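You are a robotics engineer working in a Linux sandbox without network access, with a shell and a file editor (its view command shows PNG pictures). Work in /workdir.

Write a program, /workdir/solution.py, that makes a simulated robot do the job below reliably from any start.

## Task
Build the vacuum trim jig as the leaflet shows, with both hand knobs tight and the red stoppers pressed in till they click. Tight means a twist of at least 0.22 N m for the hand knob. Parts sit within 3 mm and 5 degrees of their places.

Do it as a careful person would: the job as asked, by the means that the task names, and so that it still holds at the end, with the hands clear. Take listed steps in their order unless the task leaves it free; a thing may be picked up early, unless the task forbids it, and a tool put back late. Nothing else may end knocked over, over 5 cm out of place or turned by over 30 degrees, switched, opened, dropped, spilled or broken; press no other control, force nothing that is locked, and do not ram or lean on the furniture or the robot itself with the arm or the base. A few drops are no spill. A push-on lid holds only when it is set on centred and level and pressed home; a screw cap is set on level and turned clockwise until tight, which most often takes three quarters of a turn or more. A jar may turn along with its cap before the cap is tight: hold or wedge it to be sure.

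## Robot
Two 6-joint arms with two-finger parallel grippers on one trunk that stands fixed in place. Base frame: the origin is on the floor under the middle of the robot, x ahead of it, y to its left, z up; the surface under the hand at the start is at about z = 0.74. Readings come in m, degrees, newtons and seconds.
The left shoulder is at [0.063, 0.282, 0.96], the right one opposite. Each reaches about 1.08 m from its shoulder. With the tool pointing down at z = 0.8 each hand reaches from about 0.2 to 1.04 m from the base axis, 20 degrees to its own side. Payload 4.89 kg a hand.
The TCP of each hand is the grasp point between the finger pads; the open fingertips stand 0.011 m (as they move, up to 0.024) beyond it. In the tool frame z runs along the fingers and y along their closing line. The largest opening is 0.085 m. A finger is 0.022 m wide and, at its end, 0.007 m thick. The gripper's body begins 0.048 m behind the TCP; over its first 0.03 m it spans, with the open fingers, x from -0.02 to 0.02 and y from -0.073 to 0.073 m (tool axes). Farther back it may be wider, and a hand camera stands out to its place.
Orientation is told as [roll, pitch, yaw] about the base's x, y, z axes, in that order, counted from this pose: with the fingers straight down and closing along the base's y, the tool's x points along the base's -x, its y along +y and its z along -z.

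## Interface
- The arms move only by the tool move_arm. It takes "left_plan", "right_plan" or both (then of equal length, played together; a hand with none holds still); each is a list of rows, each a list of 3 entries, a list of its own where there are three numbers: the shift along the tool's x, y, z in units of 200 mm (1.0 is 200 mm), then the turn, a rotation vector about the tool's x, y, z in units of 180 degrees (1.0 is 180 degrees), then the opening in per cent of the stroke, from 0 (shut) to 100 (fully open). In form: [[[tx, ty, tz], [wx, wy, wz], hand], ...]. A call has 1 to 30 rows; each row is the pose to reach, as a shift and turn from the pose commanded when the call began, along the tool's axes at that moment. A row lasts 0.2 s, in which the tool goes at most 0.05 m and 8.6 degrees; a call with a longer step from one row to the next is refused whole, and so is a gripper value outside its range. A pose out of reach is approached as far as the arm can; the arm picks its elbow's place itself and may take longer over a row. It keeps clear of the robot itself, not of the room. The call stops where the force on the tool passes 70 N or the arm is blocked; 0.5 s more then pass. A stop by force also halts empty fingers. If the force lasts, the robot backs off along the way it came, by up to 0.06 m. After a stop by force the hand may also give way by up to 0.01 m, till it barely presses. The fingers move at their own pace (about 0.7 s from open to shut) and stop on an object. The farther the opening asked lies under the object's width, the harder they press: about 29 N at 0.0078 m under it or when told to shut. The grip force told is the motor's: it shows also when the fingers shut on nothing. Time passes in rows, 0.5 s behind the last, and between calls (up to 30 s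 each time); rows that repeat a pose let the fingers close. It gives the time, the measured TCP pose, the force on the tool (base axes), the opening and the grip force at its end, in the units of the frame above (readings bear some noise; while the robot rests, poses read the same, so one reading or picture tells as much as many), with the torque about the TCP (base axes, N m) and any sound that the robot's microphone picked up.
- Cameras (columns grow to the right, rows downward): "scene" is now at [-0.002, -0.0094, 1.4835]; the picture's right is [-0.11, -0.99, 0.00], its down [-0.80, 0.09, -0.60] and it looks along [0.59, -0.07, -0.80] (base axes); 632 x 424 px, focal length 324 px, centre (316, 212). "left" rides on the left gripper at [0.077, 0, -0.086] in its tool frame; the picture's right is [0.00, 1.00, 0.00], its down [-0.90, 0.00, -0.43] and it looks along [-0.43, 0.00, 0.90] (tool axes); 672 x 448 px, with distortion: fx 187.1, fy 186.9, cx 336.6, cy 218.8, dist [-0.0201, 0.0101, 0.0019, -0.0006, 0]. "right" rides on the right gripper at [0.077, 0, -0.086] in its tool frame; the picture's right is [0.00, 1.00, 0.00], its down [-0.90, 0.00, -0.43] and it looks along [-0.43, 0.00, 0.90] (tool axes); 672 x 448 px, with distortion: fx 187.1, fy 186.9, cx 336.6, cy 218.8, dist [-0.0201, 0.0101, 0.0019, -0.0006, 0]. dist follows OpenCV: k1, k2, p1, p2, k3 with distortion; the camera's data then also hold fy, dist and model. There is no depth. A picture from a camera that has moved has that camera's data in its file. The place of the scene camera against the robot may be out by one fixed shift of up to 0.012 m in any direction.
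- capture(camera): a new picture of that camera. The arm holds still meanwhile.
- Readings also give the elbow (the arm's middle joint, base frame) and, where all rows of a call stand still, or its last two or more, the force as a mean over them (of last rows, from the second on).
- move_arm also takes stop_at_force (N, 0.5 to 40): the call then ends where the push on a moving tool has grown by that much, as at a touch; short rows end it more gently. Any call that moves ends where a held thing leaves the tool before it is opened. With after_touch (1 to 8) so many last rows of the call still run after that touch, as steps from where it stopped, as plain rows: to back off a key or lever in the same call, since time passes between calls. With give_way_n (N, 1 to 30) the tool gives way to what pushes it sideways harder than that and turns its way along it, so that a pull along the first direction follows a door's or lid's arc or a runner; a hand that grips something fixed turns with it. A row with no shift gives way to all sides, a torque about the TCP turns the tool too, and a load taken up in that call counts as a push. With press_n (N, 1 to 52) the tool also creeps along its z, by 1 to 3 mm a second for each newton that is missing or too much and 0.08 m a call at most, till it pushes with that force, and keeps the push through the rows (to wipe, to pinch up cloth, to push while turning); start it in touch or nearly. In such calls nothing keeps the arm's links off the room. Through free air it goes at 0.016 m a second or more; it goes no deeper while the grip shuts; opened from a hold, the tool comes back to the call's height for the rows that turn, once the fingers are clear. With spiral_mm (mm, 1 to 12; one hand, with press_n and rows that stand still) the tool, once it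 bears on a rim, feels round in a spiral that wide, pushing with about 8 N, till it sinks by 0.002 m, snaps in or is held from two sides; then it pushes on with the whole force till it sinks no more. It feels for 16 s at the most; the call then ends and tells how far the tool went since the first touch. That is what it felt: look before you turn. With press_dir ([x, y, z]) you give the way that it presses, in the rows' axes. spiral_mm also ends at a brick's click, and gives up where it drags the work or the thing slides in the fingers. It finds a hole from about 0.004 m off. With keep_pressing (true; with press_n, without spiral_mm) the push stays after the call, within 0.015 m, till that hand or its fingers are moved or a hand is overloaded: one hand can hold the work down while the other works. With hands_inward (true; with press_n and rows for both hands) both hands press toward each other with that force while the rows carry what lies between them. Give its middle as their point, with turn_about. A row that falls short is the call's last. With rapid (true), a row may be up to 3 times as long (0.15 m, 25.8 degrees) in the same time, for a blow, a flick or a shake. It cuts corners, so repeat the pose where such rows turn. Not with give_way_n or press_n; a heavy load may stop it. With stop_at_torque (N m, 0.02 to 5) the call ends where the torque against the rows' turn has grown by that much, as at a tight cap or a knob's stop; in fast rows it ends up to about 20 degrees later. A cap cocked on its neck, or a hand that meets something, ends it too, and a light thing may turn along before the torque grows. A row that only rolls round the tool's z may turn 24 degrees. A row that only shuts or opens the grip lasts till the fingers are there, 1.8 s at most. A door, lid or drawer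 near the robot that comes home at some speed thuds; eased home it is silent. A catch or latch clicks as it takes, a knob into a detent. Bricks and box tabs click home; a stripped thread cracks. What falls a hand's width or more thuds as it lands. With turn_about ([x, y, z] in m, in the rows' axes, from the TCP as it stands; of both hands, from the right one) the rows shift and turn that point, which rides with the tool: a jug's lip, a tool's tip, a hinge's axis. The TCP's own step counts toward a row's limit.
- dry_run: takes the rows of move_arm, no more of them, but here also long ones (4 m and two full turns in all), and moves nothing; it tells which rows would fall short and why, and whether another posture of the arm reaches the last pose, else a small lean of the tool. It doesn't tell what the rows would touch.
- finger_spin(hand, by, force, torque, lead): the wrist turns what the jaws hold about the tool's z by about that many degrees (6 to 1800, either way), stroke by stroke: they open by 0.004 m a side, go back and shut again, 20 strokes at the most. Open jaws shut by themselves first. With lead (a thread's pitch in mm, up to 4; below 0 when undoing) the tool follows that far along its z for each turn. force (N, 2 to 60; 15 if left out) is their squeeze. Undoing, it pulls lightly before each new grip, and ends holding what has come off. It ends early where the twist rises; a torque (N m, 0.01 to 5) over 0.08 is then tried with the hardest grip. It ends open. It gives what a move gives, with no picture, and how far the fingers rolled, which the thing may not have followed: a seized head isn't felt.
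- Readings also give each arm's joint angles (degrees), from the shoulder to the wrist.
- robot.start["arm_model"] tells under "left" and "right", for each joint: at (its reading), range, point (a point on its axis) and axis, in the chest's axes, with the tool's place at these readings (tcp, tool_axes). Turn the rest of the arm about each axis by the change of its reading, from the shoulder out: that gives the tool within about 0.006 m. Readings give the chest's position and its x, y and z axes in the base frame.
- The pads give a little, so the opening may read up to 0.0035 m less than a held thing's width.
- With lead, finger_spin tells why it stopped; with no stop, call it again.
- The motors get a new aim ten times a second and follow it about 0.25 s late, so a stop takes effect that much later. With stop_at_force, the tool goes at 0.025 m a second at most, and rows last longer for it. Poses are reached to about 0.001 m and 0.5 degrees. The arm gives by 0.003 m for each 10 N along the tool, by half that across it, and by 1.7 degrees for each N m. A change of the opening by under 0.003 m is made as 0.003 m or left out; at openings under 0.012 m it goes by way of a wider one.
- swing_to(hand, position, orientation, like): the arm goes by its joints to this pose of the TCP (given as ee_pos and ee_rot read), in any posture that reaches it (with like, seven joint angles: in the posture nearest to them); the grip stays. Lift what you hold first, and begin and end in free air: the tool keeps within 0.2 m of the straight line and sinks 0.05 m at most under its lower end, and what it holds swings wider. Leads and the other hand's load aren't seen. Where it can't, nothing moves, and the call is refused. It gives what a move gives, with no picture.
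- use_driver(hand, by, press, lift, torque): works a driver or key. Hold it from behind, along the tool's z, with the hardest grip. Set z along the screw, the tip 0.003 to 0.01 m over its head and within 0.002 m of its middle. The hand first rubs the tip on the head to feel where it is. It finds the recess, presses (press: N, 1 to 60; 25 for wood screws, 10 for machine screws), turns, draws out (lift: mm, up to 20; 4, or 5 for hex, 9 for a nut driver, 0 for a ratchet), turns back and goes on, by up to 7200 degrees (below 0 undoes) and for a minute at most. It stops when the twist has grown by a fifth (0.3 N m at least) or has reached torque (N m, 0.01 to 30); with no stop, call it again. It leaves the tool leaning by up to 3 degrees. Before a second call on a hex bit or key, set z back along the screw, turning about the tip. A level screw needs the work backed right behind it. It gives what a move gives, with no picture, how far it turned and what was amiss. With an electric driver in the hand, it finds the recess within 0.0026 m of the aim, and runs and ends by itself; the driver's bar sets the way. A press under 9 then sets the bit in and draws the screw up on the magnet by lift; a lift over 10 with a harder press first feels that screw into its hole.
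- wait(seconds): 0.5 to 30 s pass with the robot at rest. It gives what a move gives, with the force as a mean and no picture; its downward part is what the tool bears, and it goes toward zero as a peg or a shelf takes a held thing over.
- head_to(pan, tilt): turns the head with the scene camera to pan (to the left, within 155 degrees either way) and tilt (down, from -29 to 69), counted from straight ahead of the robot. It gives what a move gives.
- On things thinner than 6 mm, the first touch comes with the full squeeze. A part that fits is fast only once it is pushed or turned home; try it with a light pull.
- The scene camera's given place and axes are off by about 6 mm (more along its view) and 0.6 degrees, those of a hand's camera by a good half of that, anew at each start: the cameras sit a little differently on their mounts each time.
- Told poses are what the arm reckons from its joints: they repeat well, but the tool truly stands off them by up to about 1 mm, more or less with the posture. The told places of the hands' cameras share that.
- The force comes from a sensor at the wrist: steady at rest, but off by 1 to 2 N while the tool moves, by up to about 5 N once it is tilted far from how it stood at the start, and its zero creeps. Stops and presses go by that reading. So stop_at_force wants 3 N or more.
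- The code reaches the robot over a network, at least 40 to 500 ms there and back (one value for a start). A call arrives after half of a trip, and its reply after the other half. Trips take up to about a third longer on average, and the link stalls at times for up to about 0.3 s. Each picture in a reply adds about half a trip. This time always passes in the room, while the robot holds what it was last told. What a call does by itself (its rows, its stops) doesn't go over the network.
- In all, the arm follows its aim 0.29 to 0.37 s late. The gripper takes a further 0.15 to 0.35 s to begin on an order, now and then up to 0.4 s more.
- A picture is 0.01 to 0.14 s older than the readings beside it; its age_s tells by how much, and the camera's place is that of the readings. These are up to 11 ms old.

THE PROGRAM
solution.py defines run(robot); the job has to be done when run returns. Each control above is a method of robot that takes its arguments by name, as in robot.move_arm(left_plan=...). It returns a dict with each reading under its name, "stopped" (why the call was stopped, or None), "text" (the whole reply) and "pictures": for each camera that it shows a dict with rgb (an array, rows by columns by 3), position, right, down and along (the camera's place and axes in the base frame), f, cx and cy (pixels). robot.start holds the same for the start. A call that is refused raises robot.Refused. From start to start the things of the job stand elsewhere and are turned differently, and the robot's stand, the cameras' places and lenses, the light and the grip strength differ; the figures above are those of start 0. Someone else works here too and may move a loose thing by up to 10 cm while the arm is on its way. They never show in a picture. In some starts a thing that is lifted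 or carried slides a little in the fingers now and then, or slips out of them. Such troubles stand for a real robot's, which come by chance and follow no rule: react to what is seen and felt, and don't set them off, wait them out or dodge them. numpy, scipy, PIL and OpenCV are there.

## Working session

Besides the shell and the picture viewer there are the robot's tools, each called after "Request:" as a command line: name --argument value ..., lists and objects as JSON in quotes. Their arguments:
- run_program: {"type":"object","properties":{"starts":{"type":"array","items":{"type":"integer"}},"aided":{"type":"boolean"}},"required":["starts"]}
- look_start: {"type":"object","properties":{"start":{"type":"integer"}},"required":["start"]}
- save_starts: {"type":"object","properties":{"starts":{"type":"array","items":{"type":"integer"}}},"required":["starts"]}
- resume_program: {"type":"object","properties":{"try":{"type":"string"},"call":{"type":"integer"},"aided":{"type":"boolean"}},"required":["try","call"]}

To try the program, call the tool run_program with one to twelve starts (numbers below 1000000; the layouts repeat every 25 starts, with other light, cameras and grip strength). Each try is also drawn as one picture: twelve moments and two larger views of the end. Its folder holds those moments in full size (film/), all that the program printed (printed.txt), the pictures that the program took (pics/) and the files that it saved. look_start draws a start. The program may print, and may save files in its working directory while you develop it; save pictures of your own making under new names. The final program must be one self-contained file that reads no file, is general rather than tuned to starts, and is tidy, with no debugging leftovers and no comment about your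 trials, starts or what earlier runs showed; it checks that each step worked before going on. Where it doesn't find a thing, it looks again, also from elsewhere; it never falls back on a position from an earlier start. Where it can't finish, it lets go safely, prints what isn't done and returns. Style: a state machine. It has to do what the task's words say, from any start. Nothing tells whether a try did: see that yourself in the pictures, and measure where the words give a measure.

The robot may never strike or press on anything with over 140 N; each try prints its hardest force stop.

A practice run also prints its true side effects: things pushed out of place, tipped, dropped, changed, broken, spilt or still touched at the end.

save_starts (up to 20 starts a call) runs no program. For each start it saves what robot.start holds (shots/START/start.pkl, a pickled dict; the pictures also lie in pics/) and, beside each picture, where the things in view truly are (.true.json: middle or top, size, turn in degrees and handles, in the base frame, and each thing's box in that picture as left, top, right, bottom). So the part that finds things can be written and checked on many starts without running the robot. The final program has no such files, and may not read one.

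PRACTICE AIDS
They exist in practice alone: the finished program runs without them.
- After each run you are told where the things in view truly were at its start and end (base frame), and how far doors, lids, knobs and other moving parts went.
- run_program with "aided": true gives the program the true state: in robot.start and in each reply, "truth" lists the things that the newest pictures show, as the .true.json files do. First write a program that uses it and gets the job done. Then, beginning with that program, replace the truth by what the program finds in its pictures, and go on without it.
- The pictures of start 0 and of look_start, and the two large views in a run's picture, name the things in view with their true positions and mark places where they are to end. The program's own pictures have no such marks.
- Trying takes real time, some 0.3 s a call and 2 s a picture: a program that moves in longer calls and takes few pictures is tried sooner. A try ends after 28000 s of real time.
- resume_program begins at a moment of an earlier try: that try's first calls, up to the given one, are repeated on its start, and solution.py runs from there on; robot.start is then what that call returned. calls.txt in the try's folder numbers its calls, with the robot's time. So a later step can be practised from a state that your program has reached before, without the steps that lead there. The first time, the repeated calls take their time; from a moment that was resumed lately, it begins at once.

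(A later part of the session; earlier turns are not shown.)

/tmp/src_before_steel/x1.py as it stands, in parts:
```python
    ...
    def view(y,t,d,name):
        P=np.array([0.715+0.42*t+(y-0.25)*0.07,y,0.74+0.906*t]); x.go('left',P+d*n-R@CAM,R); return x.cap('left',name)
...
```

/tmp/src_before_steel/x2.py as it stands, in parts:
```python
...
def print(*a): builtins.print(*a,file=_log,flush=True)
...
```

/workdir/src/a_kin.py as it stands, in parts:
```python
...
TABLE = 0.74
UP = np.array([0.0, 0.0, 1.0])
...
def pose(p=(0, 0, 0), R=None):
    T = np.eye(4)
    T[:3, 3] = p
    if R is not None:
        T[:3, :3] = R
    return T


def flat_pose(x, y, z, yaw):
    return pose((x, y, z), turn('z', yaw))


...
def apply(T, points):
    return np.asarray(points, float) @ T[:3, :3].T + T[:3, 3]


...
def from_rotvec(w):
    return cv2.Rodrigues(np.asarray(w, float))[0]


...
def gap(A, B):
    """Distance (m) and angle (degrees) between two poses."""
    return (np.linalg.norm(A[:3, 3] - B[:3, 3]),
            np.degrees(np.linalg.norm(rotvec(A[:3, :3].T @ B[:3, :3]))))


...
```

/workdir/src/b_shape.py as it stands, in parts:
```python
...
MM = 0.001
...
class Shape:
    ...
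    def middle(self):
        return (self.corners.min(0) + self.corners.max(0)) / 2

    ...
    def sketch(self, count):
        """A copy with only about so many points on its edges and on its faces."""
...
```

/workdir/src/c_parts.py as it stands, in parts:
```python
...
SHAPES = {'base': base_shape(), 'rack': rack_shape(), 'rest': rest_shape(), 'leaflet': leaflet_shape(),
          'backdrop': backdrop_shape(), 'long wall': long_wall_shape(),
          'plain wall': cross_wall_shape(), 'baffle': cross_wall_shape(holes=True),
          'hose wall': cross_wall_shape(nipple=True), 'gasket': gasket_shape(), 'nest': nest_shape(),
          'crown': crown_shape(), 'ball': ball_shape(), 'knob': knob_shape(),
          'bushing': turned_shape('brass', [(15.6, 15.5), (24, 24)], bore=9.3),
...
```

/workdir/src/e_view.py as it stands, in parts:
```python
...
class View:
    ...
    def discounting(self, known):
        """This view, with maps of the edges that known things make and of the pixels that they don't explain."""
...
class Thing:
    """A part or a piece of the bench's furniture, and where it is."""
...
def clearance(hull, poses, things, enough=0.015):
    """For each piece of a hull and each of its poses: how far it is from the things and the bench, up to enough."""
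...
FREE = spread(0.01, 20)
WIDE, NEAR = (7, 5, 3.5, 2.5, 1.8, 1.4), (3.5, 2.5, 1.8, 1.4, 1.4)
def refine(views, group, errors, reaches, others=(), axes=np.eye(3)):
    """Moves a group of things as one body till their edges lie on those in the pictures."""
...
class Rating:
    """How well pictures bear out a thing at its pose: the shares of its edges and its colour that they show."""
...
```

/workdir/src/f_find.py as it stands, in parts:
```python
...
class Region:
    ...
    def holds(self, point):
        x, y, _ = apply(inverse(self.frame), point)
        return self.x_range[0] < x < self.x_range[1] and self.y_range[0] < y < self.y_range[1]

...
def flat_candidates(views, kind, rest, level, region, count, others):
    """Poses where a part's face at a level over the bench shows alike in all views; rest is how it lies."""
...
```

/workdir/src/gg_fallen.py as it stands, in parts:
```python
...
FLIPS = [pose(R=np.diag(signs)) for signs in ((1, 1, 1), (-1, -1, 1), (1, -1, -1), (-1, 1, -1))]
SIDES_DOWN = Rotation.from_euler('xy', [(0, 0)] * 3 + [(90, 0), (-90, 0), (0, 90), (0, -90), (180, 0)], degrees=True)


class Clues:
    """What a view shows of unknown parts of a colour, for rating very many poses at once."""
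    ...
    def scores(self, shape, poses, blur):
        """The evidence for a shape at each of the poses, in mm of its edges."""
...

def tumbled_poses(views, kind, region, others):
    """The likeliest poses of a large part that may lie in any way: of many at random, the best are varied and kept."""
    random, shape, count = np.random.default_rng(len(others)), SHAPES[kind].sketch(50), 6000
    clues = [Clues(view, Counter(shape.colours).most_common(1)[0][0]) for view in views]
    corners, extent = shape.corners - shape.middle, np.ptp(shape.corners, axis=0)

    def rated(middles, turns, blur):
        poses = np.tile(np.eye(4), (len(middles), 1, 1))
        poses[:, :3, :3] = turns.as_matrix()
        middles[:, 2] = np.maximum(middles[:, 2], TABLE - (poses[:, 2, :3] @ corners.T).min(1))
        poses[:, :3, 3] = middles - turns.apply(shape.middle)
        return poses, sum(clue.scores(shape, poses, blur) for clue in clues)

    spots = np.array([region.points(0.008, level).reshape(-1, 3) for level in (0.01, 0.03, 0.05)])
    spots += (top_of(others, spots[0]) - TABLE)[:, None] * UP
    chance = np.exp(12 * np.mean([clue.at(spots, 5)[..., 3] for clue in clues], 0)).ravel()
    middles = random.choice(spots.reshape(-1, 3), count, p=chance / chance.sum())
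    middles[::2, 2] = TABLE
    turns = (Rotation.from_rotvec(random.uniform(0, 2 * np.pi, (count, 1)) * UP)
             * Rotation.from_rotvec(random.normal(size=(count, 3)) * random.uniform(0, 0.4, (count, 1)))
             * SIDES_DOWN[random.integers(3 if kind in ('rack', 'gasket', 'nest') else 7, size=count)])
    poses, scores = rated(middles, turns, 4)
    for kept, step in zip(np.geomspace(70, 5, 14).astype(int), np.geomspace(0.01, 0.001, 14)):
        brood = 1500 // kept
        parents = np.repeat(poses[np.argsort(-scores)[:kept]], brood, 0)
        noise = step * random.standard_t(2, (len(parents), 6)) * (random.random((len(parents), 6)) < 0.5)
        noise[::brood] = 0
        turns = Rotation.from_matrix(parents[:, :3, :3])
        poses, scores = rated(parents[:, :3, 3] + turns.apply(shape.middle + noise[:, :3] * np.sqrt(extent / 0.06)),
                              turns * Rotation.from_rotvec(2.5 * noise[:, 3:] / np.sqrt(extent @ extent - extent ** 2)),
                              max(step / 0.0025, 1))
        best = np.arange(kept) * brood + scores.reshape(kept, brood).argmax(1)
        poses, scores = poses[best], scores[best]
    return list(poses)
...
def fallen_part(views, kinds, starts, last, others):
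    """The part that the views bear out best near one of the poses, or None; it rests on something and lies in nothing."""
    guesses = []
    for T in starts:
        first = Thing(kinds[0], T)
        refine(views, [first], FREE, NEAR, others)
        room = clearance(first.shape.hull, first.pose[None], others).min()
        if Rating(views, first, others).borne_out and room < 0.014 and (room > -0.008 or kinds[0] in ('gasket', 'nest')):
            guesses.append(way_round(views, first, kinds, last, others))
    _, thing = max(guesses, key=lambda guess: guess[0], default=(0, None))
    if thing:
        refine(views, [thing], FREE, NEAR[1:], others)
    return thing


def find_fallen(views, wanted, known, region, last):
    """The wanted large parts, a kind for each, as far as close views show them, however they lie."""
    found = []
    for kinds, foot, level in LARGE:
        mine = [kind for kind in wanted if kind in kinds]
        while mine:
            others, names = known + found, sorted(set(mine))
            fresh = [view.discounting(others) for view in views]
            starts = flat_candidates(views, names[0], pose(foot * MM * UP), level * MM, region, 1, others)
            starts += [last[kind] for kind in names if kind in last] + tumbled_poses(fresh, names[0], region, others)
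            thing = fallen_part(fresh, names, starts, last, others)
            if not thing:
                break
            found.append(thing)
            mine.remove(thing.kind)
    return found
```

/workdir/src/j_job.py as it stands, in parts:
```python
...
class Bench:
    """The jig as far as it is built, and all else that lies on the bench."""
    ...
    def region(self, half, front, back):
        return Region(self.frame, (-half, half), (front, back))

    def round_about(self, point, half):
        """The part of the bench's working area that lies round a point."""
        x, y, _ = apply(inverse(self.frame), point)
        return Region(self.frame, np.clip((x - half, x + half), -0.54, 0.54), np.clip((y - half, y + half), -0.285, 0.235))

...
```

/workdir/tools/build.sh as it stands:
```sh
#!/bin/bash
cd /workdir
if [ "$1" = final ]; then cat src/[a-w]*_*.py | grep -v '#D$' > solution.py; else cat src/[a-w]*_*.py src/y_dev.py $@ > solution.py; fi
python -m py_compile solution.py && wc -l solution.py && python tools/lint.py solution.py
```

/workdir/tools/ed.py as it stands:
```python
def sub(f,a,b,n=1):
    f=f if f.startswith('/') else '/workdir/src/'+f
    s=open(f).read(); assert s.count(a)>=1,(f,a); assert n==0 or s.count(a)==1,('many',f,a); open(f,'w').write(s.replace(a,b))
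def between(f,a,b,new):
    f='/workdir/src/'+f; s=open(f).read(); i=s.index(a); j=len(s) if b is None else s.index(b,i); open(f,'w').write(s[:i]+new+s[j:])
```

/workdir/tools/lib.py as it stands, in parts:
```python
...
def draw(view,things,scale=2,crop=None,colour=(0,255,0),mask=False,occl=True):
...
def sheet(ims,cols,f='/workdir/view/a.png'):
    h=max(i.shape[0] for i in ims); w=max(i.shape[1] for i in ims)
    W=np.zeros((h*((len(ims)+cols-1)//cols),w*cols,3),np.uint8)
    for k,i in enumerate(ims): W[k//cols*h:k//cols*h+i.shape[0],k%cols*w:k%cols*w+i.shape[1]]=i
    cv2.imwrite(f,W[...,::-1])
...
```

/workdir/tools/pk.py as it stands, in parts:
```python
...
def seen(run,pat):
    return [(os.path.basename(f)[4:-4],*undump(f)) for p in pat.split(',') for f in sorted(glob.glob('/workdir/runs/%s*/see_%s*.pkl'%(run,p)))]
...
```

```bash
cd /workdir/tools; cat pk.py; cat t_fall.py; cat ../src/e_view.py | sed -n 1,369p
```

```text
from lib import *
import os
os.chdir('/tmp'); exec(open('/workdir/src/y_dev.py').read().split('SAVE_AT =')[0].replace("open('log.txt', 'w')","None"))
Thing.__module__='x'
def note(*a): pass
def seen(run,pat):
    return [(os.path.basename(f)[4:-4],*undump(f)) for p in pat.split(',') for f in sorted(glob.glob('/workdir/runs/%s*/see_%s*.pkl'%(run,p)))]
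View.shine=None
from drops import *
ims=[]; prev=None; sel=sys.argv[1:]
for name,views,things,kind,spot,last,truth,frame in drops():
    s=name.split('/')[0]
    if s!=prev: prev=s; extra=[]; lost=[]; lastp={}
    if sel and not any(name.startswith(s) for s in sel): continue
    t0=time.time(); b=Bench.__new__(Bench); b.frame=frame; vs=views[:3]; lastp[kind]=last
    things=things+[e for e in extra if not any(t.kind==e.kind!='long wall' for t in things)]; lost.append(kind); reg=b.round_about(spot,0.18)
    for t in list(things):
        if t.kind not in('base','leaflet','rest') and reg.holds(t.middle) and has_gone(vs,t,[o for o in things if o is not t]):
            things.remove(t); lastp[t.kind]=t.pose
            if t in extra: extra.remove(t)
            if t.kind not in SMALL and t.kind not in lost[:-1]: lost.append(t.kind)
    F=find_fallen(vs,lost,things,reg,lastp); out=''
    for th in F:
        lost.remove(th.kind); extra.append(th); r=Rating(vs,th,things+[f for f in F if f is not th])
        ts=[t for t in truth if NAMES.get(t['name'])==th.kind]; t=min(ts,key=lambda t:np.linalg.norm(t['centre']-th.middle))
        out+=' | %s %s t%.0f/%.0f y%.0f e%.2f c%.2f'%(th.kind,np.round((th.middle-t['centre'])*1e3),angle_between(th.pose[:3,2],UP),t['tilt'],wrap(yaw_of(th.pose)-t['yaw']),r.edges,r.colour)
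    pickle.dump(([(t.kind,t.pose) for t in things],[(t.kind,t.pose) for t in F],frame),open('/workdir/view/fall_%s.pkl'%name.replace('/','_'),'wb'))
    print(name,kind,out,'LOST' if lost else '',lost or '','%.0fs'%(time.time()-t0),flush=True)
    ims.append(label(cv2.resize(draw(views[1],F,1),(448,299),interpolation=cv2.INTER_AREA),name+' '+kind))
sheet(ims,4,'/workdir/view/f%s.png'%(sel[0].split('/')[0] if sel else ''))


# ---------------------------------------------------------------- pictures

HUES = {'red': (-20, 17, 0.35), 'brown': (17, 51, 0.2), 'board': (42, 63, 0.22), 'wood': (48, 92, 0.17),
        'brass': (66, 110, 0.35), 'yellow': (68, 110, 0.38), 'green': (125, 175, 0.22)}
GLOSS = 3.0    # the weight of steel's lights and shades against its edges and its colour


def ramp(value, low, high):
    return np.clip((value - low) / (high - low), 0, 1)


def likeness(colour, rgb):
    """How well pixels, scaled so that the bench is 1, agree with a material's colour: from 0 to 1."""
    red, green, blue = np.moveaxis(np.log(np.maximum(rgb, 0) + 0.08), -1, 0)
    light, depth = (red + green + blue) / 3, np.hypot(red - green, green - blue)
    if colour == 'black':
        return ramp(light, 0, -0.5) * ramp(depth + 0.25 * np.minimum(light, 0), 0.2, 0.08)
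    if colour == 'steel':
        return ramp(depth + 0.15 * np.minimum(light, 0), 0.36, 0.16) * ramp(light, -1.2, -0.7)
    if colour == 'grey':
        return ramp(depth, 0.26, 0.12)
    if colour == 'white':
        return ramp(np.minimum(np.minimum(red, green), blue), 0.05, 0.45)
    hue = np.degrees(np.arctan2(green - blue, red - green))
    low, high, least = HUES[colour]
    least = least * (1 - 0.55 * ramp(light, 0.3, 0.6))
    return ramp(hue, low - 4, low + 4) * ramp(hue, high + 4, high - 4) * ramp(depth, 0.7 * least, 1.3 * least)


def worth_of(colour, rgb, strange):
    """What pixels say for a part of a colour: much where they agree with it and nothing else explains them."""
    alike = likeness(colour, rgb)
    if colour == 'steel':
        return strange * (0.2 + 0.55 * alike * ramp(rgb.mean(-1), 0.7, 1.3)) - 0.6 * (1 - alike) * (1 - strange)
    against, favour = {'wood': (0.3, 0.05), 'black': (0.5, 0.45)}.get(colour, (0.6, 0.6))
    return favour * alike * strange - against * (1 - alike)


def edge_field(image, scale):
    """Edge strength from 0 to 1 as a vector at twice the edge normal's angle, in two channels."""
    dx, dy = (cv2.Sobel(image, cv2.CV_32F, *order, scale=1 / 8) for order in ((1, 0), (0, 1)))
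    xx, yy, xy = (dx * dx).sum(-1), (dy * dy).sum(-1), (dx * dy).sum(-1)
    return np.dstack([xx - yy, 2 * xy]) / (xx + yy + scale ** 2)[..., None]


def read(image, pixels, mode=cv2.INTER_LINEAR):
    return cv2.remap(image, np.float32(pixels), None, mode, borderMode=cv2.BORDER_REPLICATE)


def doubled(along):
    """The edge field that edges with these directions in the picture would give."""
    x, y = np.moveaxis(unit(along), -1, 0)
    return np.stack([y * y - x * x, -2 * x * y], -1)


class Camera:
    """What stays the same from picture to picture: a camera's place on its hand and its colour of the bench."""

    def __init__(self):
        self.mount = CAMERA_MOUNT.copy()
        self.white = np.full(3, 128, np.float32)

    def balance(self, views, points):
        """Takes the commonest colour at these points of the bench as neutral."""
        samples = []
        for view in views:
            pixels = view.project(points)
            samples.append(view.sample(pixels[None])[0][view.shows(pixels)] * self.white)
        samples = np.concatenate(samples) + 1
        samples = samples[samples[:, 1] > 0.5 * np.median(samples[:, 1])]
        tints = np.diff(np.log(samples), axis=1)
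        tint = np.zeros(2)
        for width in (0.25, 0.2, 0.15, 0.1, 0.07, 0.05, 0.05):
            near = np.linalg.norm(tints - tint, axis=1) < width
            tint = np.median(tints[near], axis=0) if near.any() else tint
        self.white = np.float32(np.median(samples[near] if near.any() else samples, axis=0))


class View:
    """One picture, and where it was taken from."""

    def __init__(self, picture, camera, width=None):
        self.rgb, self.camera = picture['rgb'], camera
        told = pose(picture['position'], np.array([picture[k] for k in ('right', 'down', 'along')]).T)
        told[:3, :3] = from_rotvec(rotvec(told[:3, :3]))
        self.tool = told @ inverse(CAMERA_MOUNT)
        self.focal = np.array([picture['f'], picture.get('fy', picture['f'])])
        self.centre = np.array([picture['cx'], picture['cy']])
        self.distortion = picture.get('dist', np.zeros(5))
        self.width = width
        self.known_edges = self.strange = self.shine = None
        self.mask_fingers()

    @property
    def place(self):
        return self.tool @ self.camera.mount

    @property
    def eye(self):
        return self.place[:3, 3]

    @cached_property
    def smooth(self):
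        return cv2.GaussianBlur(self.rgb.astype(np.float32), (0, 0), 0.6)

    def mask_fingers(self):
        hidden = np.zeros(self.rgb.shape[:2], np.uint8)
        for corners in [] if self.width is None else finger_hulls(self.width):
            local = apply(inverse(self.camera.mount), corners)
            pixels = local[:, :2] / np.maximum(local[:, 2:], 0.004) * self.focal + self.centre
            cv2.fillConvexPoly(hidden, cv2.convexHull(np.rint(pixels).astype(np.int32)), 1)
        self.open = np.pad(cv2.dilate(hidden, np.ones((5, 5), np.uint8))[3:-3, 3:-3] == 0, 3)

    def project(self, points):
        local = apply(inverse(self.place), points)
        depth = np.maximum(local[..., 2], 0.2 * np.hypot(local[..., 0], local[..., 1]) + 1e-6)
        x, y = local[..., 0] / depth, local[..., 1] / depth
        k1, k2, p1, p2, _ = self.distortion
        r = x * x + y * y
        gain = 1 + r * (k1 + k2 * r)
        bent = np.stack([x * gain + 2 * p1 * x * y + p2 * (r + 2 * x * x),
                         y * gain + 2 * p2 * x * y + p1 * (r + 2 * y * y)], -1)
        return bent * self.focal + self.centre

    def shows(self, pixels):
        column, row = (np.clip(np.rint(pixels[..., k]), 0, self.open.shape[1 - k] - 1).astype(int) for k in (0, 1))
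        return self.open[row, column]

    def sees(self, points, others=()):
        seen = self.shows(self.project(points))
        seen[seen] = ~hidden_by(others, points[seen], self.eye)
        return seen

    def sample(self, pixels, mode=cv2.INTER_LINEAR):
        return read(self.smooth, pixels, mode) / self.camera.white

    def discounting(self, known):
        """This view, with maps of the edges that known things make and of the pixels that they don't explain."""
        view, rgb = copy(self), self.smooth / self.camera.white
        view.known_edges = np.zeros((*self.open.shape, 2), np.float32)
        usual, bare = np.zeros(self.open.shape, np.float32), self.open.copy()
        for thing in known:
            if not self.shows(self.project(apply(thing.pose, thing.shape.edges[:, :3]))).any():
                continue
            points, along, _ = visible_edges(self, thing, [t for t in known if t is not thing])
            pixels, half = self.project(points), along * thing.shape.spacing * MM / 2
            ends = np.stack([self.project(points - half), self.project(points + half)], 1)
            for (a, b), direction in zip(np.rint(ends).astype(int).tolist(), doubled(ends[:, 1] - pixels).tolist()):
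                cv2.line(view.known_edges, a, b, direction, 4)
            cover = self.cover([apply(thing.pose, piece) for piece in thing.shape.pieces])
            bare &= cv2.erode(cover, np.ones((5, 5), np.uint8)) == 0
            inside = cv2.dilate(cover, np.ones((5, 5), np.uint8)) > 0
            for colour in set(thing.shape.colours) - {None}:
                usual[inside] = np.maximum(usual[inside], likeness(colour, rgb[inside]))
            usual[self.cover([apply(thing.pose, outline) for outline in thing.shape.prints]) > 0] = 2
        light = np.log(rgb.mean(2) + 0.08)
        grey = np.float32(likeness('grey', rgb) * bare)
        level = cv2.GaussianBlur(light * grey, (0, 0), 20) / (cv2.GaussianBlur(grey, (0, 0), 20) + 1e-3)
        view.strange = np.float32(1 - np.maximum(usual, grey * ramp(np.abs(light - level + 0.04), 0.36, 0.16)))
        view.shine = np.float32(np.clip(light - level, -0.5, 0.5 * likeness('steel', rgb)) * (1 - np.minimum(usual, 1)))
        return view

    def cover(self, hulls):
        """A mask of the pixels that convex bodies cover."""
        mask = np.zeros(self.rgb.shape[:2], np.uint8)
        for corners in hulls:
            pixels = self.project(np.r_[corners, (corners + np.roll(corners, 1, 0)) / 2])
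            cv2.fillConvexPoly(mask, cv2.convexHull(np.rint(pixels).astype(np.int32)), 1)
        return mask


class Thing:
    """A part or a piece of the bench's furniture, and where it is."""

    def __init__(self, kind, T):
        self.kind, self.shape, self.pose = kind, SHAPES[kind], T

    @property
    def middle(self):
        return apply(self.pose, self.shape.middle)

    @property
    def corners(self):
        return apply(self.pose, self.shape.corners)

    def touches(self, point, margin):
        local = apply(inverse(self.pose), point)[:, None]
        return any(np.maximum(normals @ local - high, low - normals @ local).max() < margin
                   for normals, low, high in self.shape.solids)


def clearance(hull, poses, things, enough=0.015):
    """For each piece of a hull and each of its poses: how far it is from the things and the bench, up to enough."""
    least = np.zeros((hull.corners.shape[1], len(poses)))
    for first in range(0, len(poses), 1000):
        batch, part = poses[first:first + 1000], least[:, first:first + 1000]
        extent = hull.corners @ np.float32(batch[:, :3, :3]).transpose(2, 1, 0).reshape(3, -1)
        low, high = (bound.reshape(-1, 3, len(batch)) + batch[:, :3, 3].T for bound in (extent.min(0), extent.max(0)))
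        part[:] = np.minimum(low[:, 2] - TABLE, enough)
        for thing in things:
            corners = thing.corners[..., None]
            near = ((low < corners.max(0) + enough) & (high > corners.min(0) - enough)).all(1).any(0)
            if near.any():
                part[:, near] = np.minimum(part[:, near], thing.shape.hull.distance(hull, inverse(thing.pose) @ batch[near]))
    return least


def hidden_by(things, points, eye):
    """Whether any of the things lies between the points and the eye."""
    hidden = np.zeros(len(points), bool)
    sights = unit(points - eye)
    for thing in things:
        towards = thing.middle - eye
        near = np.flatnonzero((sights @ towards) ** 2 > towards @ towards - thing.shape.radius ** 2)
        if len(near):
            back = inverse(thing.pose)
            hidden[near] |= thing.shape.hides(apply(back, points[near]), apply(back, eye))
    return hidden


# ---------------------------------------------------------------- fitting shapes to pictures

def visible_edges(view, thing, others):
    """Points on the edges that a view shows of a thing, their directions, and the lengths they stand for."""
    T = thing.pose
    points, along, length = (a[0] for a in thing.shape.outline(apply(inverse(T), view.eye)[None]))
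    points, along = apply(T, points), along @ T[:3, :3].T
    seen = length > 0
    seen[seen] = view.sees(points[seen], others)
    return points[seen], along[seen], length[seen]


def edge_offsets(view, thing, reach, others=()):
    """Looks across each visible edge of a thing, by reach pixels, for the edge in the picture.

    Gives a row for each edge point: the point, how its offset grows as it moves (pixels per m),
    the offset, how clear the edge is there, and the length that the point stands for.
    """
    points, along, length = visible_edges(view, thing, others)
    if not len(points):
        return np.zeros((0, 9))
    pixels = view.project(points)
    rates = (view.project(points[:, None] + np.eye(3) * 1e-4) - pixels[:, None]) / 1e-4
    tangent = np.einsum('ni,nij->nj', along, rates)
    span = np.minimum(np.linalg.norm(tangent, axis=1) * length / 3, 1.5)
    tangent = unit(tangent)
    normal = tangent[:, ::-1] * (1, -1)
    span *= view.shows(pixels + 2 * normal) & view.shows(pixels - 2 * normal)
    if view.known_edges is not None:
        known = read(view.known_edges, pixels[None], cv2.INTER_NEAREST)[0]
        span *= ramp((known * doubled(tangent)).sum(1), 0.85, 0.4)
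    steps = np.arange(-np.ceil(reach * 2) - 3, np.ceil(reach * 2) + 4) / 2
    line = pixels[:, None] + steps[:, None] * normal[:, None]
    before, after = (view.sample(line + side * tangent[:, None], cv2.INTER_CUBIC) for side in (-0.6, 0.6))
    profile = (before + after) / 2
    slope = np.linalg.norm(profile[:, 2:] - profile[:, :-2], axis=2)
    skew = np.linalg.norm(after - before, axis=2)[:, 2:-2] / 1.2
    left, middle, right = slope[:, :-2], slope[:, 1:-1], slope[:, 2:]
    clear = np.maximum(middle ** 2 - 1.5 * skew ** 2, 0) / (middle ** 2 + 0.05 ** 2)
    clear *= (middle >= left) & (middle >= right)
    pick = np.arange(len(points)), (clear * middle ** 0.3 * np.exp(-(steps[2:-2] / reach) ** 2)).argmax(1)
    bend = np.maximum(2 * middle[pick] - left[pick] - right[pick], 1e-6)
    offset = steps[2:-2][pick[1]] + np.clip((right[pick] - left[pick]) / bend / 4, -0.25, 0.25)
    return np.c_[points, np.einsum('nij,nj->ni', rates, normal), offset, clear[pick], span]


def levers(rows, about):
    """How the offsets of edge points grow with a shift and a turn about a point."""
    return np.c_[rows[:, 3:6], np.cross(rows[:, :3] - about, rows[:, 3:6])]


def robust_step(J, rows, reach, prior, pull=0):
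    """Least squares that lets go of stray edges; prior and pull draw the answer to where it is expected."""
    offset, step = rows[:, 6], np.zeros(J.shape[1])
    for _ in range(4):
        weight = rows[:, 7] * rows[:, 8] / (1 + ((offset - J @ step) / (0.35 * reach)) ** 2) ** 2
        step = np.linalg.solve(J.T @ (J * weight[:, None]) + prior, J.T @ (weight * offset) + pull)
    return step


def twisted(T, twist, about):
    R = from_rotvec(twist[3:])
    return pose(R @ (T[:3, 3] - about) + about + twist[:3], R @ T[:3, :3])


def spread(shift, degrees):
    """Expected errors of a pose along and about three axes."""
    return np.r_[np.broadcast_to(shift, 3), np.radians(np.broadcast_to(degrees, 3))]


FLAT = spread((0.02, 0.02, 1e-5), (0.001, 0.001, 10))
NUDGED = spread((0.003, 0.003, 1e-5), (0.001, 0.001, 3))
FREE = spread(0.01, 20)
WIDE, NEAR = (7, 5, 3.5, 2.5, 1.8, 1.4), (3.5, 2.5, 1.8, 1.4, 1.4)


def refine(views, group, errors, reaches, others=(), axes=np.eye(3)):
    """Moves a group of things as one body till their edges lie on those in the pictures."""
    turned = np.kron(np.eye(2), axes)
    prior, total = turned @ np.diag(errors ** -2.0) @ turned.T, np.zeros(6)
    for reach in reaches:
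        about = group[0].middle
        rows = np.concatenate([edge_offsets(view, thing, reach, [t for t in (*group, *others) if t is not thing])
                               for view in views for thing in group])
        step = robust_step(levers(rows, about), rows, reach, prior, -prior @ total)
        total += step
        for thing in group:
            thing.pose = twisted(thing.pose, step, about)


def calibrate(views, things, reaches):
    """Finds where the cameras truly sit on the hands, together with things that lie flat on the bench."""
    cameras = list(dict.fromkeys(view.camera for view in views))
    prior = np.diag(np.concatenate([FLAT] * len(things) + [spread(0.006, 0.3)] * len(cameras)) ** -2.0)
    for reach in reaches:
        blocks, jacobians = [], []
        for view in views:
            for k, thing in enumerate(things):
                rows = edge_offsets(view, thing, reach, [t for t in things if t is not thing])
                J = np.zeros((len(rows), len(things) + len(cameras), 6))
                J[:, k] = levers(rows, thing.middle)
                J[:, len(things) + cameras.index(view.camera)] = (
                    -levers(rows, view.eye) @ np.kron(np.eye(2), view.place[:3, :3]))
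                blocks.append(rows)
                jacobians.append(J.reshape(len(rows), len(prior)))
        steps = robust_step(np.concatenate(jacobians), np.concatenate(blocks), reach, prior).reshape(-1, 6)
        for thing, step in zip(things, steps):
            thing.pose = twisted(thing.pose, step, thing.middle)
        for camera, step in zip(cameras, steps[len(things):]):
            camera.mount = camera.mount @ pose(step[:3], from_rotvec(step[3:]))
    for view in views:
        view.mask_fingers()


class Rating:
    """How well pictures bear out a thing at its pose: the shares of its edges and its colour that they show."""

    def __init__(self, views, thing, others=()):
        found = agreed = self.length = self.area = self.evidence = 0.0
        shape = thing.shape
        self.gloss = 0  #D
        for view in views:
            rows = edge_offsets(view, thing, 1.4, others)
            pixels = view.project(rows[:, :3])
            crowd = np.exp(-((pixels[:, None] - pixels) ** 2).sum(-1) / 4) @ rows[:, 8] * 0.85
            length = rows[:, 8] / np.maximum(crowd, 1)
            found += length @ (rows[:, 7] * np.exp(-rows[:, 6] ** 2))
            self.length += length.sum()
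            points = apply(thing.pose, shape.faces[:, :3])
            area = shape.showing(apply(inverse(thing.pose), view.eye)[None])[0]
            area[area > 0] *= view.sees(points[area > 0], others)
            area *= (view.focal[0] / np.linalg.norm(points - view.eye, axis=1) / 3) ** 2
            if view.shine is not None and 'steel' in shape.colours:
                gleam = shape.gleam(apply(inverse(thing.pose), view.eye)[None], thing.pose[None, 2, :3], area[None])[0]
                self.evidence += GLOSS * gleam @ read(view.shine, view.project(points)[None])[0]
                self.gloss += gleam @ read(view.shine, view.project(points)[None])[0]  #D
            for colour in set(shape.colours[area > 0]):
                mine = (shape.colours == colour) & (area > 0)
                pixels = view.project(points[mine])[None]
                rgb, strange = view.sample(pixels)[0], 1 if view.strange is None else read(view.strange, pixels)[0]
                agreed += area[mine] @ likeness(colour, rgb)
                self.evidence += area[mine] @ worth_of(colour, rgb, np.maximum(strange, 0))
            self.area += area.sum()
        self.edges = found / max(self.length, 1)
        self.colour = agreed / max(self.area, 1)
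        self.evidence += found - 0.3 * self.length
        self.borne_out = self.edges + 0.5 * self.colour > 0.88
```

```bash
cd /workdir/tools; export OMP_NUM_THREADS=1 OPENBLAS_NUM_THREADS=1; ./build.sh >/dev/null; cat > t_jam.py <<'E'
from pk import *
_,v,th=seen('040_start103','0619')[0]; true=[t for t in th if t.kind=='plain wall'][0]
_,v,th=seen('040_start103','0286')[0]; last=[t for t in th if t.kind=='plain wall'][0].pose
base=[t for t in th if t.kind=='base'][0]; frame=base.pose@flat_pose(0,0,0,180*(base.pose[0,1]<0))
b=Bench.__new__(Bench); b.frame=frame
ims=[]
for pat,spot in (('0302',(116,0,40)),('0619',(132,-29,40)),('0596',(20,-61,40))):
    name,views,things=seen('040_start103',pat)[0]; things=[t for t in things if t.kind!='plain wall']
    fresh=[v.discounting(things) for v in views]
    t=Thing('plain wall',true.pose.copy()); refine(fresh,[t],FREE,NEAR,things); r=Rating(fresh,t,things)
    print(name,'true: edges %.2f colour %.2f len %.0f'%(r.edges,r.colour,r.length),gap(t.pose,true.pose),[ '%.2f/%.0f'%(Rating([v],t,things).edges,Rating([v],t,things).length) for v in fresh])
    clues=[Clues(v,'wood') for v in fresh]; sh=SHAPES['plain wall'].sketch(50)
    reg=b.round_about(apply(frame,np.array(spot)*MM),0.2)
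    t0=time.time()
    try: P=tumbled_poses(fresh,'plain wall',reg,things,{'plain wall':last})
    except TypeError: P=tumbled_poses(fresh,'plain wall',reg,things)
    for blur in (4,1): print('  blur',blur,'true %.0f'%sum(c.scores(sh,t.pose[None],blur) for c in clues)[0],'found',np.round(sum(c.scores(sh,np.array(P),blur) for c in clues)),[int(np.linalg.norm(apply(p,sh.middle)-t.middle)*1e3) for p in P])
    F=find_fallen(views,['plain wall'],things,reg,{'plain wall':last}); print('  ',[(f.kind,np.round((f.middle-t.middle)*1e3)) for f in F],'%.0fs'%(time.time()-t0))
    ims+=[draw(v,[t],1) for v in views[:3]]
sheet(ims,3)
E
python t_jam.py
```

```text
   0.0 began Sat Dec 26 18:36:14 2026
0302_survey true: edges 0.62 colour 1.00 len 196 (np.float64(0.0006701966079849153), np.float64(1.3008854574518485)) ['0.71/67', '0.49/61', '0.67/68']
  blur 4 true 390 found [472. 343. 271. 275. 275.] [1, 24, 161, 159, 163]
  blur 1 true 312 found [329. 147. 130. 127. 129.] [1, 24, 161, 159, 163]
   [('plain wall', array([ 0.,  0., -0.]))] 5s
0619_survey true: edges 0.64 colour 1.00 len 283 (np.float64(8.605526335582602e-06), np.float64(0.013075720167114184)) ['0.66/99', '0.72/94', '0.53/89']
  blur 4 true 454 found [394. 296. 279. 302. 263.] [3, 13, 17, 24, 41]
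  blur 1 true 352 found [194. 117. 117. 102.  76.] [3, 13, 17, 24, 41]
   [] 5s
0596_survey true: edges 0.68 colour 1.00 len 324 (np.float64(0.0012977903621943278), np.float64(0.4699267763430443)) ['0.61/79', '0.72/100', '0.68/144']
  blur 4 true 402 found [333. 364. 332. 365. 176.] [24, 5, 14, 15, 34]
  blur 1 true 357 found [244. 227. 154. 122.  90.] [24, 5, 14, 15, 34]
   [('plain wall', array([-0., -1., -1.]))] 5s
```

View /workdir/view/a.png

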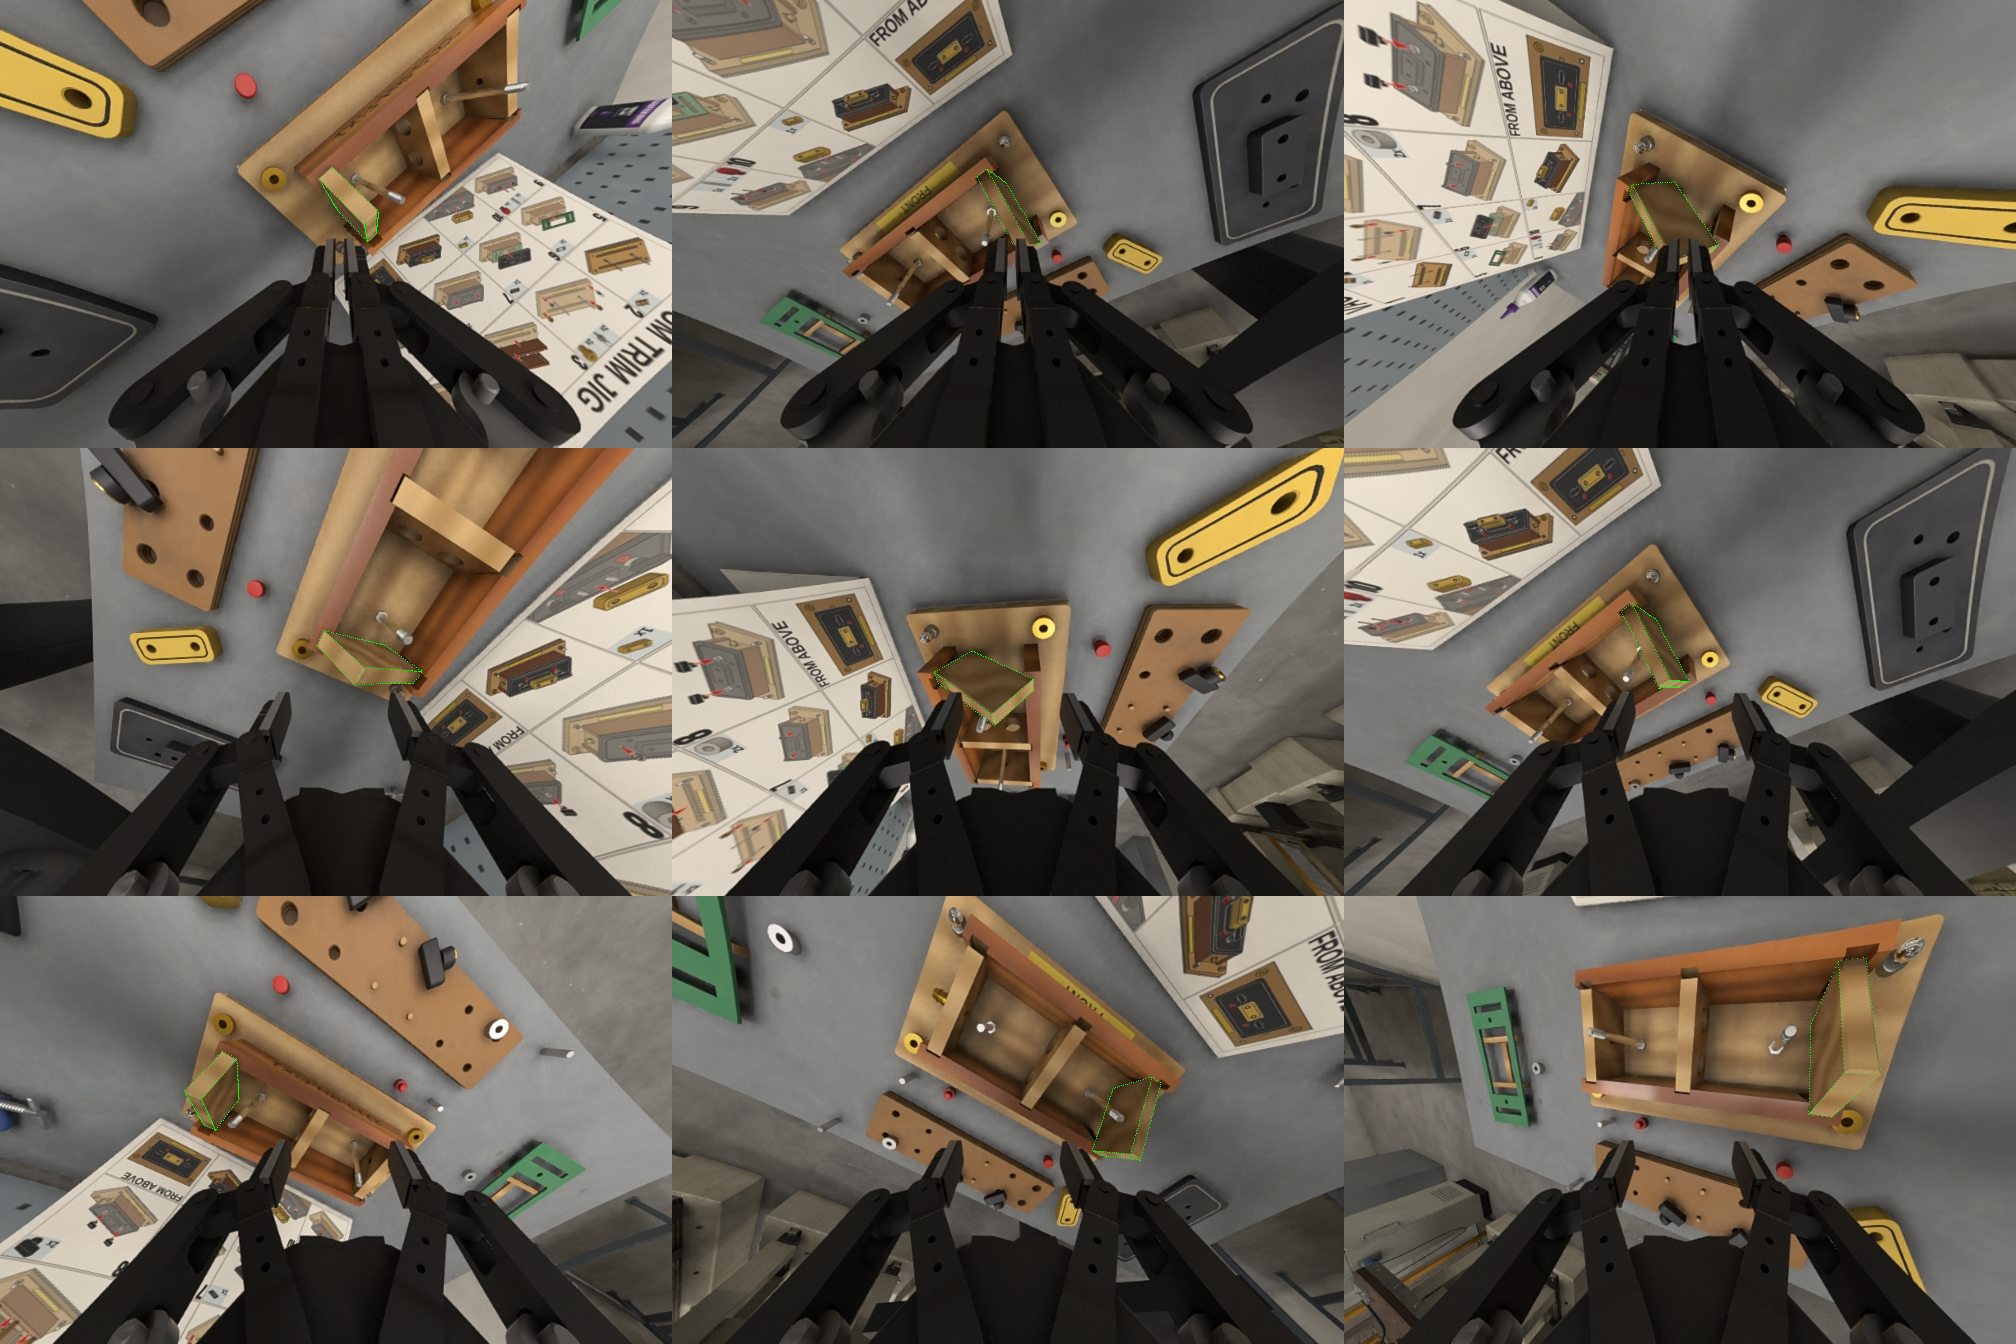

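```bash
cd /workdir/tools; export OMP_NUM_THREADS=1 OPENBLAS_NUM_THREADS=1; cat >> t_jam.py <<'E'
print('room',clearance(true.shape.hull,true.pose[None],things).min(), [(t.kind,round(1e3*clearance(true.shape.hull,true.pose[None],[t]).min(),1)) for t in things if t.kind in('long wall','base')])
name,views,things=seen('040_start103','0619')[0]; things=[t for t in things if t.kind!='plain wall']; fresh=[v.discounting(things) for v in views]
for T in tumbled_poses(fresh,'plain wall',b.round_about(apply(frame,np.array((132,-29,40))*MM),0.2),things):
    f=Thing('plain wall',T); refine(fresh,[f],FREE,NEAR,things); r=Rating(fresh,f,things); print(np.round((f.middle-true.middle)*1e3),'%.2f %.2f'%(r.edges,r.colour),clearance(f.shape.hull,f.pose[None],things).min())
name,views,things=seen('040_start103','0473')[0]; f=[t for t in things if t.kind=='plain wall'][0]; things.remove(f); fresh=[v.discounting(things) for v in views]
r=Rating(fresh,f,things); print('false',r.edges,r.colour,r.length,r.area,clearance(f.shape.hull,f.pose[None],things).min(),[ '%.2f/%.0f'%(Rating([v],f,things).edges,Rating([v],f,things).length) for v in fresh])
sheet([draw(v,[f],1) for v in views],3)
E
python t_jam.py | tail -8; sed -n 17,60p ../src/c_parts.py
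```

```text
   [('plain wall', array([-0., -1., -1.]))] 5s
room -0.007239998783916235 [('base', np.float64(-0.2)), ('long wall', np.float64(-4.2)), ('long wall', np.float64(-7.2))]
[-3. -2. -2.] 0.31 0.99 -0.00740659236907959
[ 4. -9. -8.] 0.22 0.98 -0.015126561746001244
[  4.  10. -14.] 0.35 0.98 -0.014540841802954674
[  8.  -8. -22.] 0.27 0.98 -0.017731333151459694
[ 11.  -7. -39.] 0.21 0.99 -0.02133253589272499
false 0.5305387886205292 1.0 93.97346324452025 59.03807294252324 0.013814806938171387 ['0.00/0', '0.00/0', '0.53/94']

def rack_shape():
    shape = Shape(4.0)
    shape.block(340, 90, 0, 19, 'board', corner=5)
    for y in (-24, 24):
        for x, diameter in ((-140, 11.6), (-84, 9.6), (84, 12.7), (140, 17.8)):
            shape.paint(circle(diameter), 19, None, (x, y))
        for x in (-28, 28):
            shape.rod(6, 19, 25, None, (x, y))
    return shape


def rest_shape():
    shape = Shape(4.0)
    shape.block(80, 16, 0, 4, 'wood')
    for x in (-45, 45):
        shape.block(10, 120, 0, 14, 'wood', at=(x, 0))
    return shape


def leaflet_shape():
    shape = Shape(8.0)
    page = pose((0, -0.0965, 0.002), turn('x', 62))
    shape.block(420, 297, -3, 0, 'white', at=(0, 148.5), frame=page)
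    shape.prints.append(apply(page, np.c_[rounded(460, 320) + (0, 155), np.zeros(5)] * MM))
    shape.solid(rounded(420, 100), 0, 160, (0, 47))
    return shape


def backdrop_shape():
    """What the hands keep out of: the back of the bench, where other things stand, and the wall behind it."""
    shape = Shape(8.0)
    shape.solid(rounded(1600, 200), 0, 50, (0, 365))
    shape.solid(rounded(1600, 200), 0, 190, (0, 390))
    shape.solid(rounded(1600, 200), 0, 900, (0, 500))
    return shape


def long_wall_shape():
    """Its three grooves are open at the top and end 8 mm over its foot."""
    shape = Shape(3.0)
    shape.solid(rounded(260, 11), 0, 63, (0, -2.5))
    shape.skin(rounded(260, 16), 0, 63, 'brown')
    shape.loop(rounded(260, 16), 0)
```

```bash
cd /workdir/tools; export OMP_NUM_THREADS=1 OPENBLAS_NUM_THREADS=1; cat ed.py; cat > /tmp/p.py <<'E'
from ed import *
f='gg_fallen.py'
sub(f,'''SIDES_DOWN = Rotation.from_euler('xy', [(0, 0)] * 3 + [(90, 0), (-90, 0), (0, 90), (0, -90), (180, 0)], degrees=True)
''','''SIDES_DOWN = Rotation.from_euler('xy', [(0, 0)] * 3 + [(90, 0), (-90, 0), (0, 90), (0, -90), (180, 0)], degrees=True)
RANDOM = np.random.default_rng(0)
''')
between(f,'def tumbled_poses','    clues = [','''def tumbled_poses(views, kind, region, others, last):
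    """The likeliest poses of a large part that may lie in any way: of many at random, the best are varied and kept.

    Some of those at random lie under the pose where the part was last, if that is in the region.
    """
    shape, count = SHAPES[kind].sketch(50), 6000
''')
between(f,'    middles = random.choice','    poses, scores = rated(middles, turns, 4)','''    middles = RANDOM.choice(spots.reshape(-1, 3), count, p=chance / chance.sum())
    middles[::2, 2] = TABLE
    wobbles = Rotation.from_rotvec(RANDOM.normal(size=(count, 3)) * RANDOM.uniform(0, 0.4, (count, 1)))
    turns = (Rotation.from_rotvec(RANDOM.uniform(0, 2 * np.pi, (count, 1)) * UP) * wobbles
             * SIDES_DOWN[RANDOM.integers(3 if kind in ('rack', 'gasket', 'nest') else 7, size=count)])
    if last is not None and region.holds(middle := apply(last, shape.middle)):
        some = count // 4
        middles[:some] = middle + RANDOM.normal(size=(some, 3)) * 0.01 - RANDOM.uniform(0, middle[2] - TABLE, (some, 1)) * UP
        turns[:some] = wobbles[:some] * Rotation.from_matrix(last[:3, :3])
''')
sub(f,'step * random.standard_t(2, (len(parents), 6)) * (random.random(','step * RANDOM.standard_t(2, (len(parents), 6)) * (RANDOM.random(')
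sub(f,'''    for T in starts:
        first = Thing(kinds[0], T)
        refine(views, [first], FREE, NEAR, others)
''','''    for T, reaches in product(starts, (NEAR, WIDE)):
        first = Thing(kinds[0], T)
        refine(views, [first], FREE, reaches, others)
''')
sub(f,'room > -0.008','room > -0.01')
between(f,'        while mine:','    return found','''        misses = 0
        while mine and misses < 3:
            others, names = known + found, sorted(set(mine))
            fresh, lost = [view.discounting(others) for view in views], [last[kind] for kind in names if kind in last]
            starts = tumbled_poses(fresh, names[0], region, others, lost[misses % len(lost)] if lost else None)
            if not misses:
                starts += lost + flat_candidates(views, names[0], pose(foot * MM * UP), level * MM, region, 1, others)
            if thing := fallen_part(fresh, names, starts, last, others):
                found.append(thing)
                mine.remove(thing.kind)
            misses += not thing
''')
E
PYTHONPATH=. python /tmp/p.py; ./build.sh; cat > t_jam.py <<'E'
from pk import *
_,v,th=seen('040_start103','0619')[0]; true=[t for t in th if t.kind=='plain wall'][0]
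_,v,th=seen('040_start103','0286')[0]; last=[t for t in th if t.kind=='plain wall'][0].pose
base=[t for t in th if t.kind=='base'][0]; frame=base.pose@flat_pose(0,0,0,180*(base.pose[0,1]<0))
b=Bench.__new__(Bench); b.frame=frame
for pat,spot in (('0302',(116,0,40)),('0619',(132,-29,40)),('0596',(20,-61,40)),('0473',(420,223,15))):
    name,views,things=seen('040_start103',pat)[0]; things=[t for t in things if t.kind!='plain wall']
    reg=b.round_about(apply(frame,np.array(spot)*MM),0.2)
    for L in ({'plain wall':last},{}):
      for k in range(3):
        t0=time.time(); F=find_fallen(views,['plain wall'],things,reg,L); print(name,len(L),[(f.kind,np.round((f.middle-true.middle)*1e3)) for f in F],'%.0fs'%(time.time()-t0),flush=True)
E
python t_jam.py & (python t_fall.py 0/ 12/ 17/ 24/ > /tmp/fall.txt; ) ; wait; cut -c1-150 /tmp/fall.txt
```

```text
def sub(f,a,b,n=1):
    f=f if f.startswith('/') else '/workdir/src/'+f
    s=open(f).read(); assert s.count(a)>=1,(f,a); assert n==0 or s.count(a)==1,('many',f,a); open(f,'w').write(s.replace(a,b))
def between(f,a,b,new):
    f='/workdir/src/'+f; s=open(f).read(); i=s.index(a); j=len(s) if b is None else s.index(b,i); open(f,'w').write(s[:i]+new+s[j:])
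2798 solution.py
undefined {}
unused ['_', '__getattr__', '__init__', 'gloss', 'persistent_id', 'persistent_load', 'pics', 'wrap']
   0.0 began Sat Dec 26 18:37:47 2026
0302_survey 1 [('plain wall', array([ 0., -0., -1.]))] 4s
0302_survey 1 [('plain wall', array([ 0., -0., -1.]))] 4s
0302_survey 1 [('plain wall', array([ 0., -0., -1.]))] 4s
0302_survey 0 [] 9s
0302_survey 0 [('plain wall', array([ 0., -0., -1.]))] 6s
0302_survey 0 [('plain wall', array([ 3.,  6., -6.]))] 3s
0619_survey 1 [('plain wall', array([-0., -0., -0.]))] 3s
0619_survey 1 [('plain wall', array([-0., -0., -0.]))] 3s
0619_survey 1 [('plain wall', array([-0., -0., -0.]))] 3s
0619_survey 0 [('plain wall', array([-0., -0., -0.]))] 3s
0619_survey 0 [('plain wall', array([-0., -0., -0.]))] 3s
0619_survey 0 [('plain wall', array([-0., -0., -0.]))] 9s
0596_survey 1 [('plain wall', array([-1., -0., -1.]))] 4s
0596_survey 1 [('plain wall', array([-1., -0., -1.]))] 4s
0596_survey 1 [('plain wall', array([-1., -0., -1.]))] 3s
0596_survey 0 [('plain wall', array([-1., -0., -1.]))] 3s
0596_survey 0 [('plain wall', array([-1., -0., -1.]))] 3s
0596_survey 0 [('plain wall', array([-1., -0., -1.]))] 9s
0473_survey 1 [('plain wall', array([ -34., -106.,  -35.]))] 3s
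0473_survey 1 [('plain wall', array([-41., -89., -40.]))] 6s
0473_survey 1 [('plain wall', array([ -33., -108.,  -35.]))] 3s
0473_survey 0 [('plain wall', array([ -33., -104.,  -37.]))] 3s
0473_survey 0 [('plain wall', array([ -52., -112.,  -15.]))] 3s
0473_survey 0 [('plain wall', array([ -35., -108.,  -34.]))] 3s
   0.0 began Sat Dec 26 18:37:47 2026
0/083 long wall  | long wall [1. 0. 1.] t0/0 y0 e0.75 c0.82   6s
0/099 long wall  | long wall [1. 1. 0.] t91/90 y-1 e0.71 c0.94   7s
0/116 hose wall  | hose wall [-1. -0.  0.] t41/42 y0 e0.78 c1.00   4s
0/132 baffle  | baffle [-1. -1. -0.] t89/90 y83 e0.76 c0.99 | plain wall [-1. -1.  0.] t1/0 y-180 e0.77 c1.00   7s
0/149 plain wall  | plain wall [0. 1. 1.] t74/107 y-0 e0.72 c1.00 LOST ['plain wall'] 13s
0/165 gasket  | gasket [ 1.  1. -0.] t5/5 y-180 e0.78 c0.95 LOST ['plain wall'] 17s
0/181 nest  | nest [ 1. -1. -0.] t0/0 y-0 e0.80 c0.86 LOST ['plain wall'] 15s
0/198 crown  | crown [-0. -0.  0.] t0/0 y-180 e0.86 c0.98 LOST ['plain wall'] 13s
12/083 long wall  | long wall [ 0.  2. -1.] t90/90 y-0 e0.74 c0.98 | long wall [1. 1. 1.] t75/73 y0 e0.70 c0.93   12s
12/102 hose wall  | hose wall [ 1. -1. -1.] t133/133 y0 e0.70 c0.99   5s
12/118 baffle  | baffle [ 1. -0.  0.] t2/0 y180 e0.71 c1.00   4s
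12/135 plain wall  | baffle [-0. -0.  0.] t0/0 y180 e0.76 c0.99 | plain wall [-1. -0.  0.] t85/86 y0 e0.69 c1.00 | hose wall [-0. -1.  0.] t134/133 y-
12/153 nest  | nest [-0. -0. -0.] t5/5 y-0 e0.83 c0.93   6s
17/083 long wall  | long wall [-0.  0.  1.] t1/0 y-0 e0.77 c0.89   6s
17/099 long wall  | long wall [0. 0. 1.] t0/0 y0 e0.72 c0.84   6s
17/116 hose wall  | hose wall [ 0. -0.  1.] t0/0 y-0 e0.70 c0.97   5s
17/133 baffle  | baffle [0. 0. 0.] t0/0 y179 e0.72 c0.97   4s
17/149 plain wall  | plain wall [-1.  0.  0.] t91/90 y-179 e0.61 c1.00   4s
17/165 gasket  | gasket [-0.  0. -0.] t0/0 y180 e0.69 c0.99   8s
17/181 nest  | nest [0. 0. 0.] t0/0 y0 e0.77 c0.87   6s
17/197 crown  | crown [0. 1. 0.] t12/12 y179 e0.85 c0.97   4s
24/083 long wall  | long wall [-0. -0.  1.] t0/0 y-0 e0.83 c0.91   6s
24/099 long wall  | long wall [-0.  0.  1.] t0/0 y0 e0.85 c0.95   6s
24/116 hose wall  | baffle [-1.  1.  0.] t90/90 y-32 e0.75 c1.00 | hose wall [-1.  1. -2.] t87/90 y-8 e0.54 c0.99 | plain wall [-2.  1.  0.] t90/90 y-
24/137 gasket  | gasket [-0. -0. -0.] t7/8 y180 e0.77 c0.99   8s
24/153 nest  | nest [ 1. -1.  0.] t0/0 y1 e0.84 c0.86   6s
```

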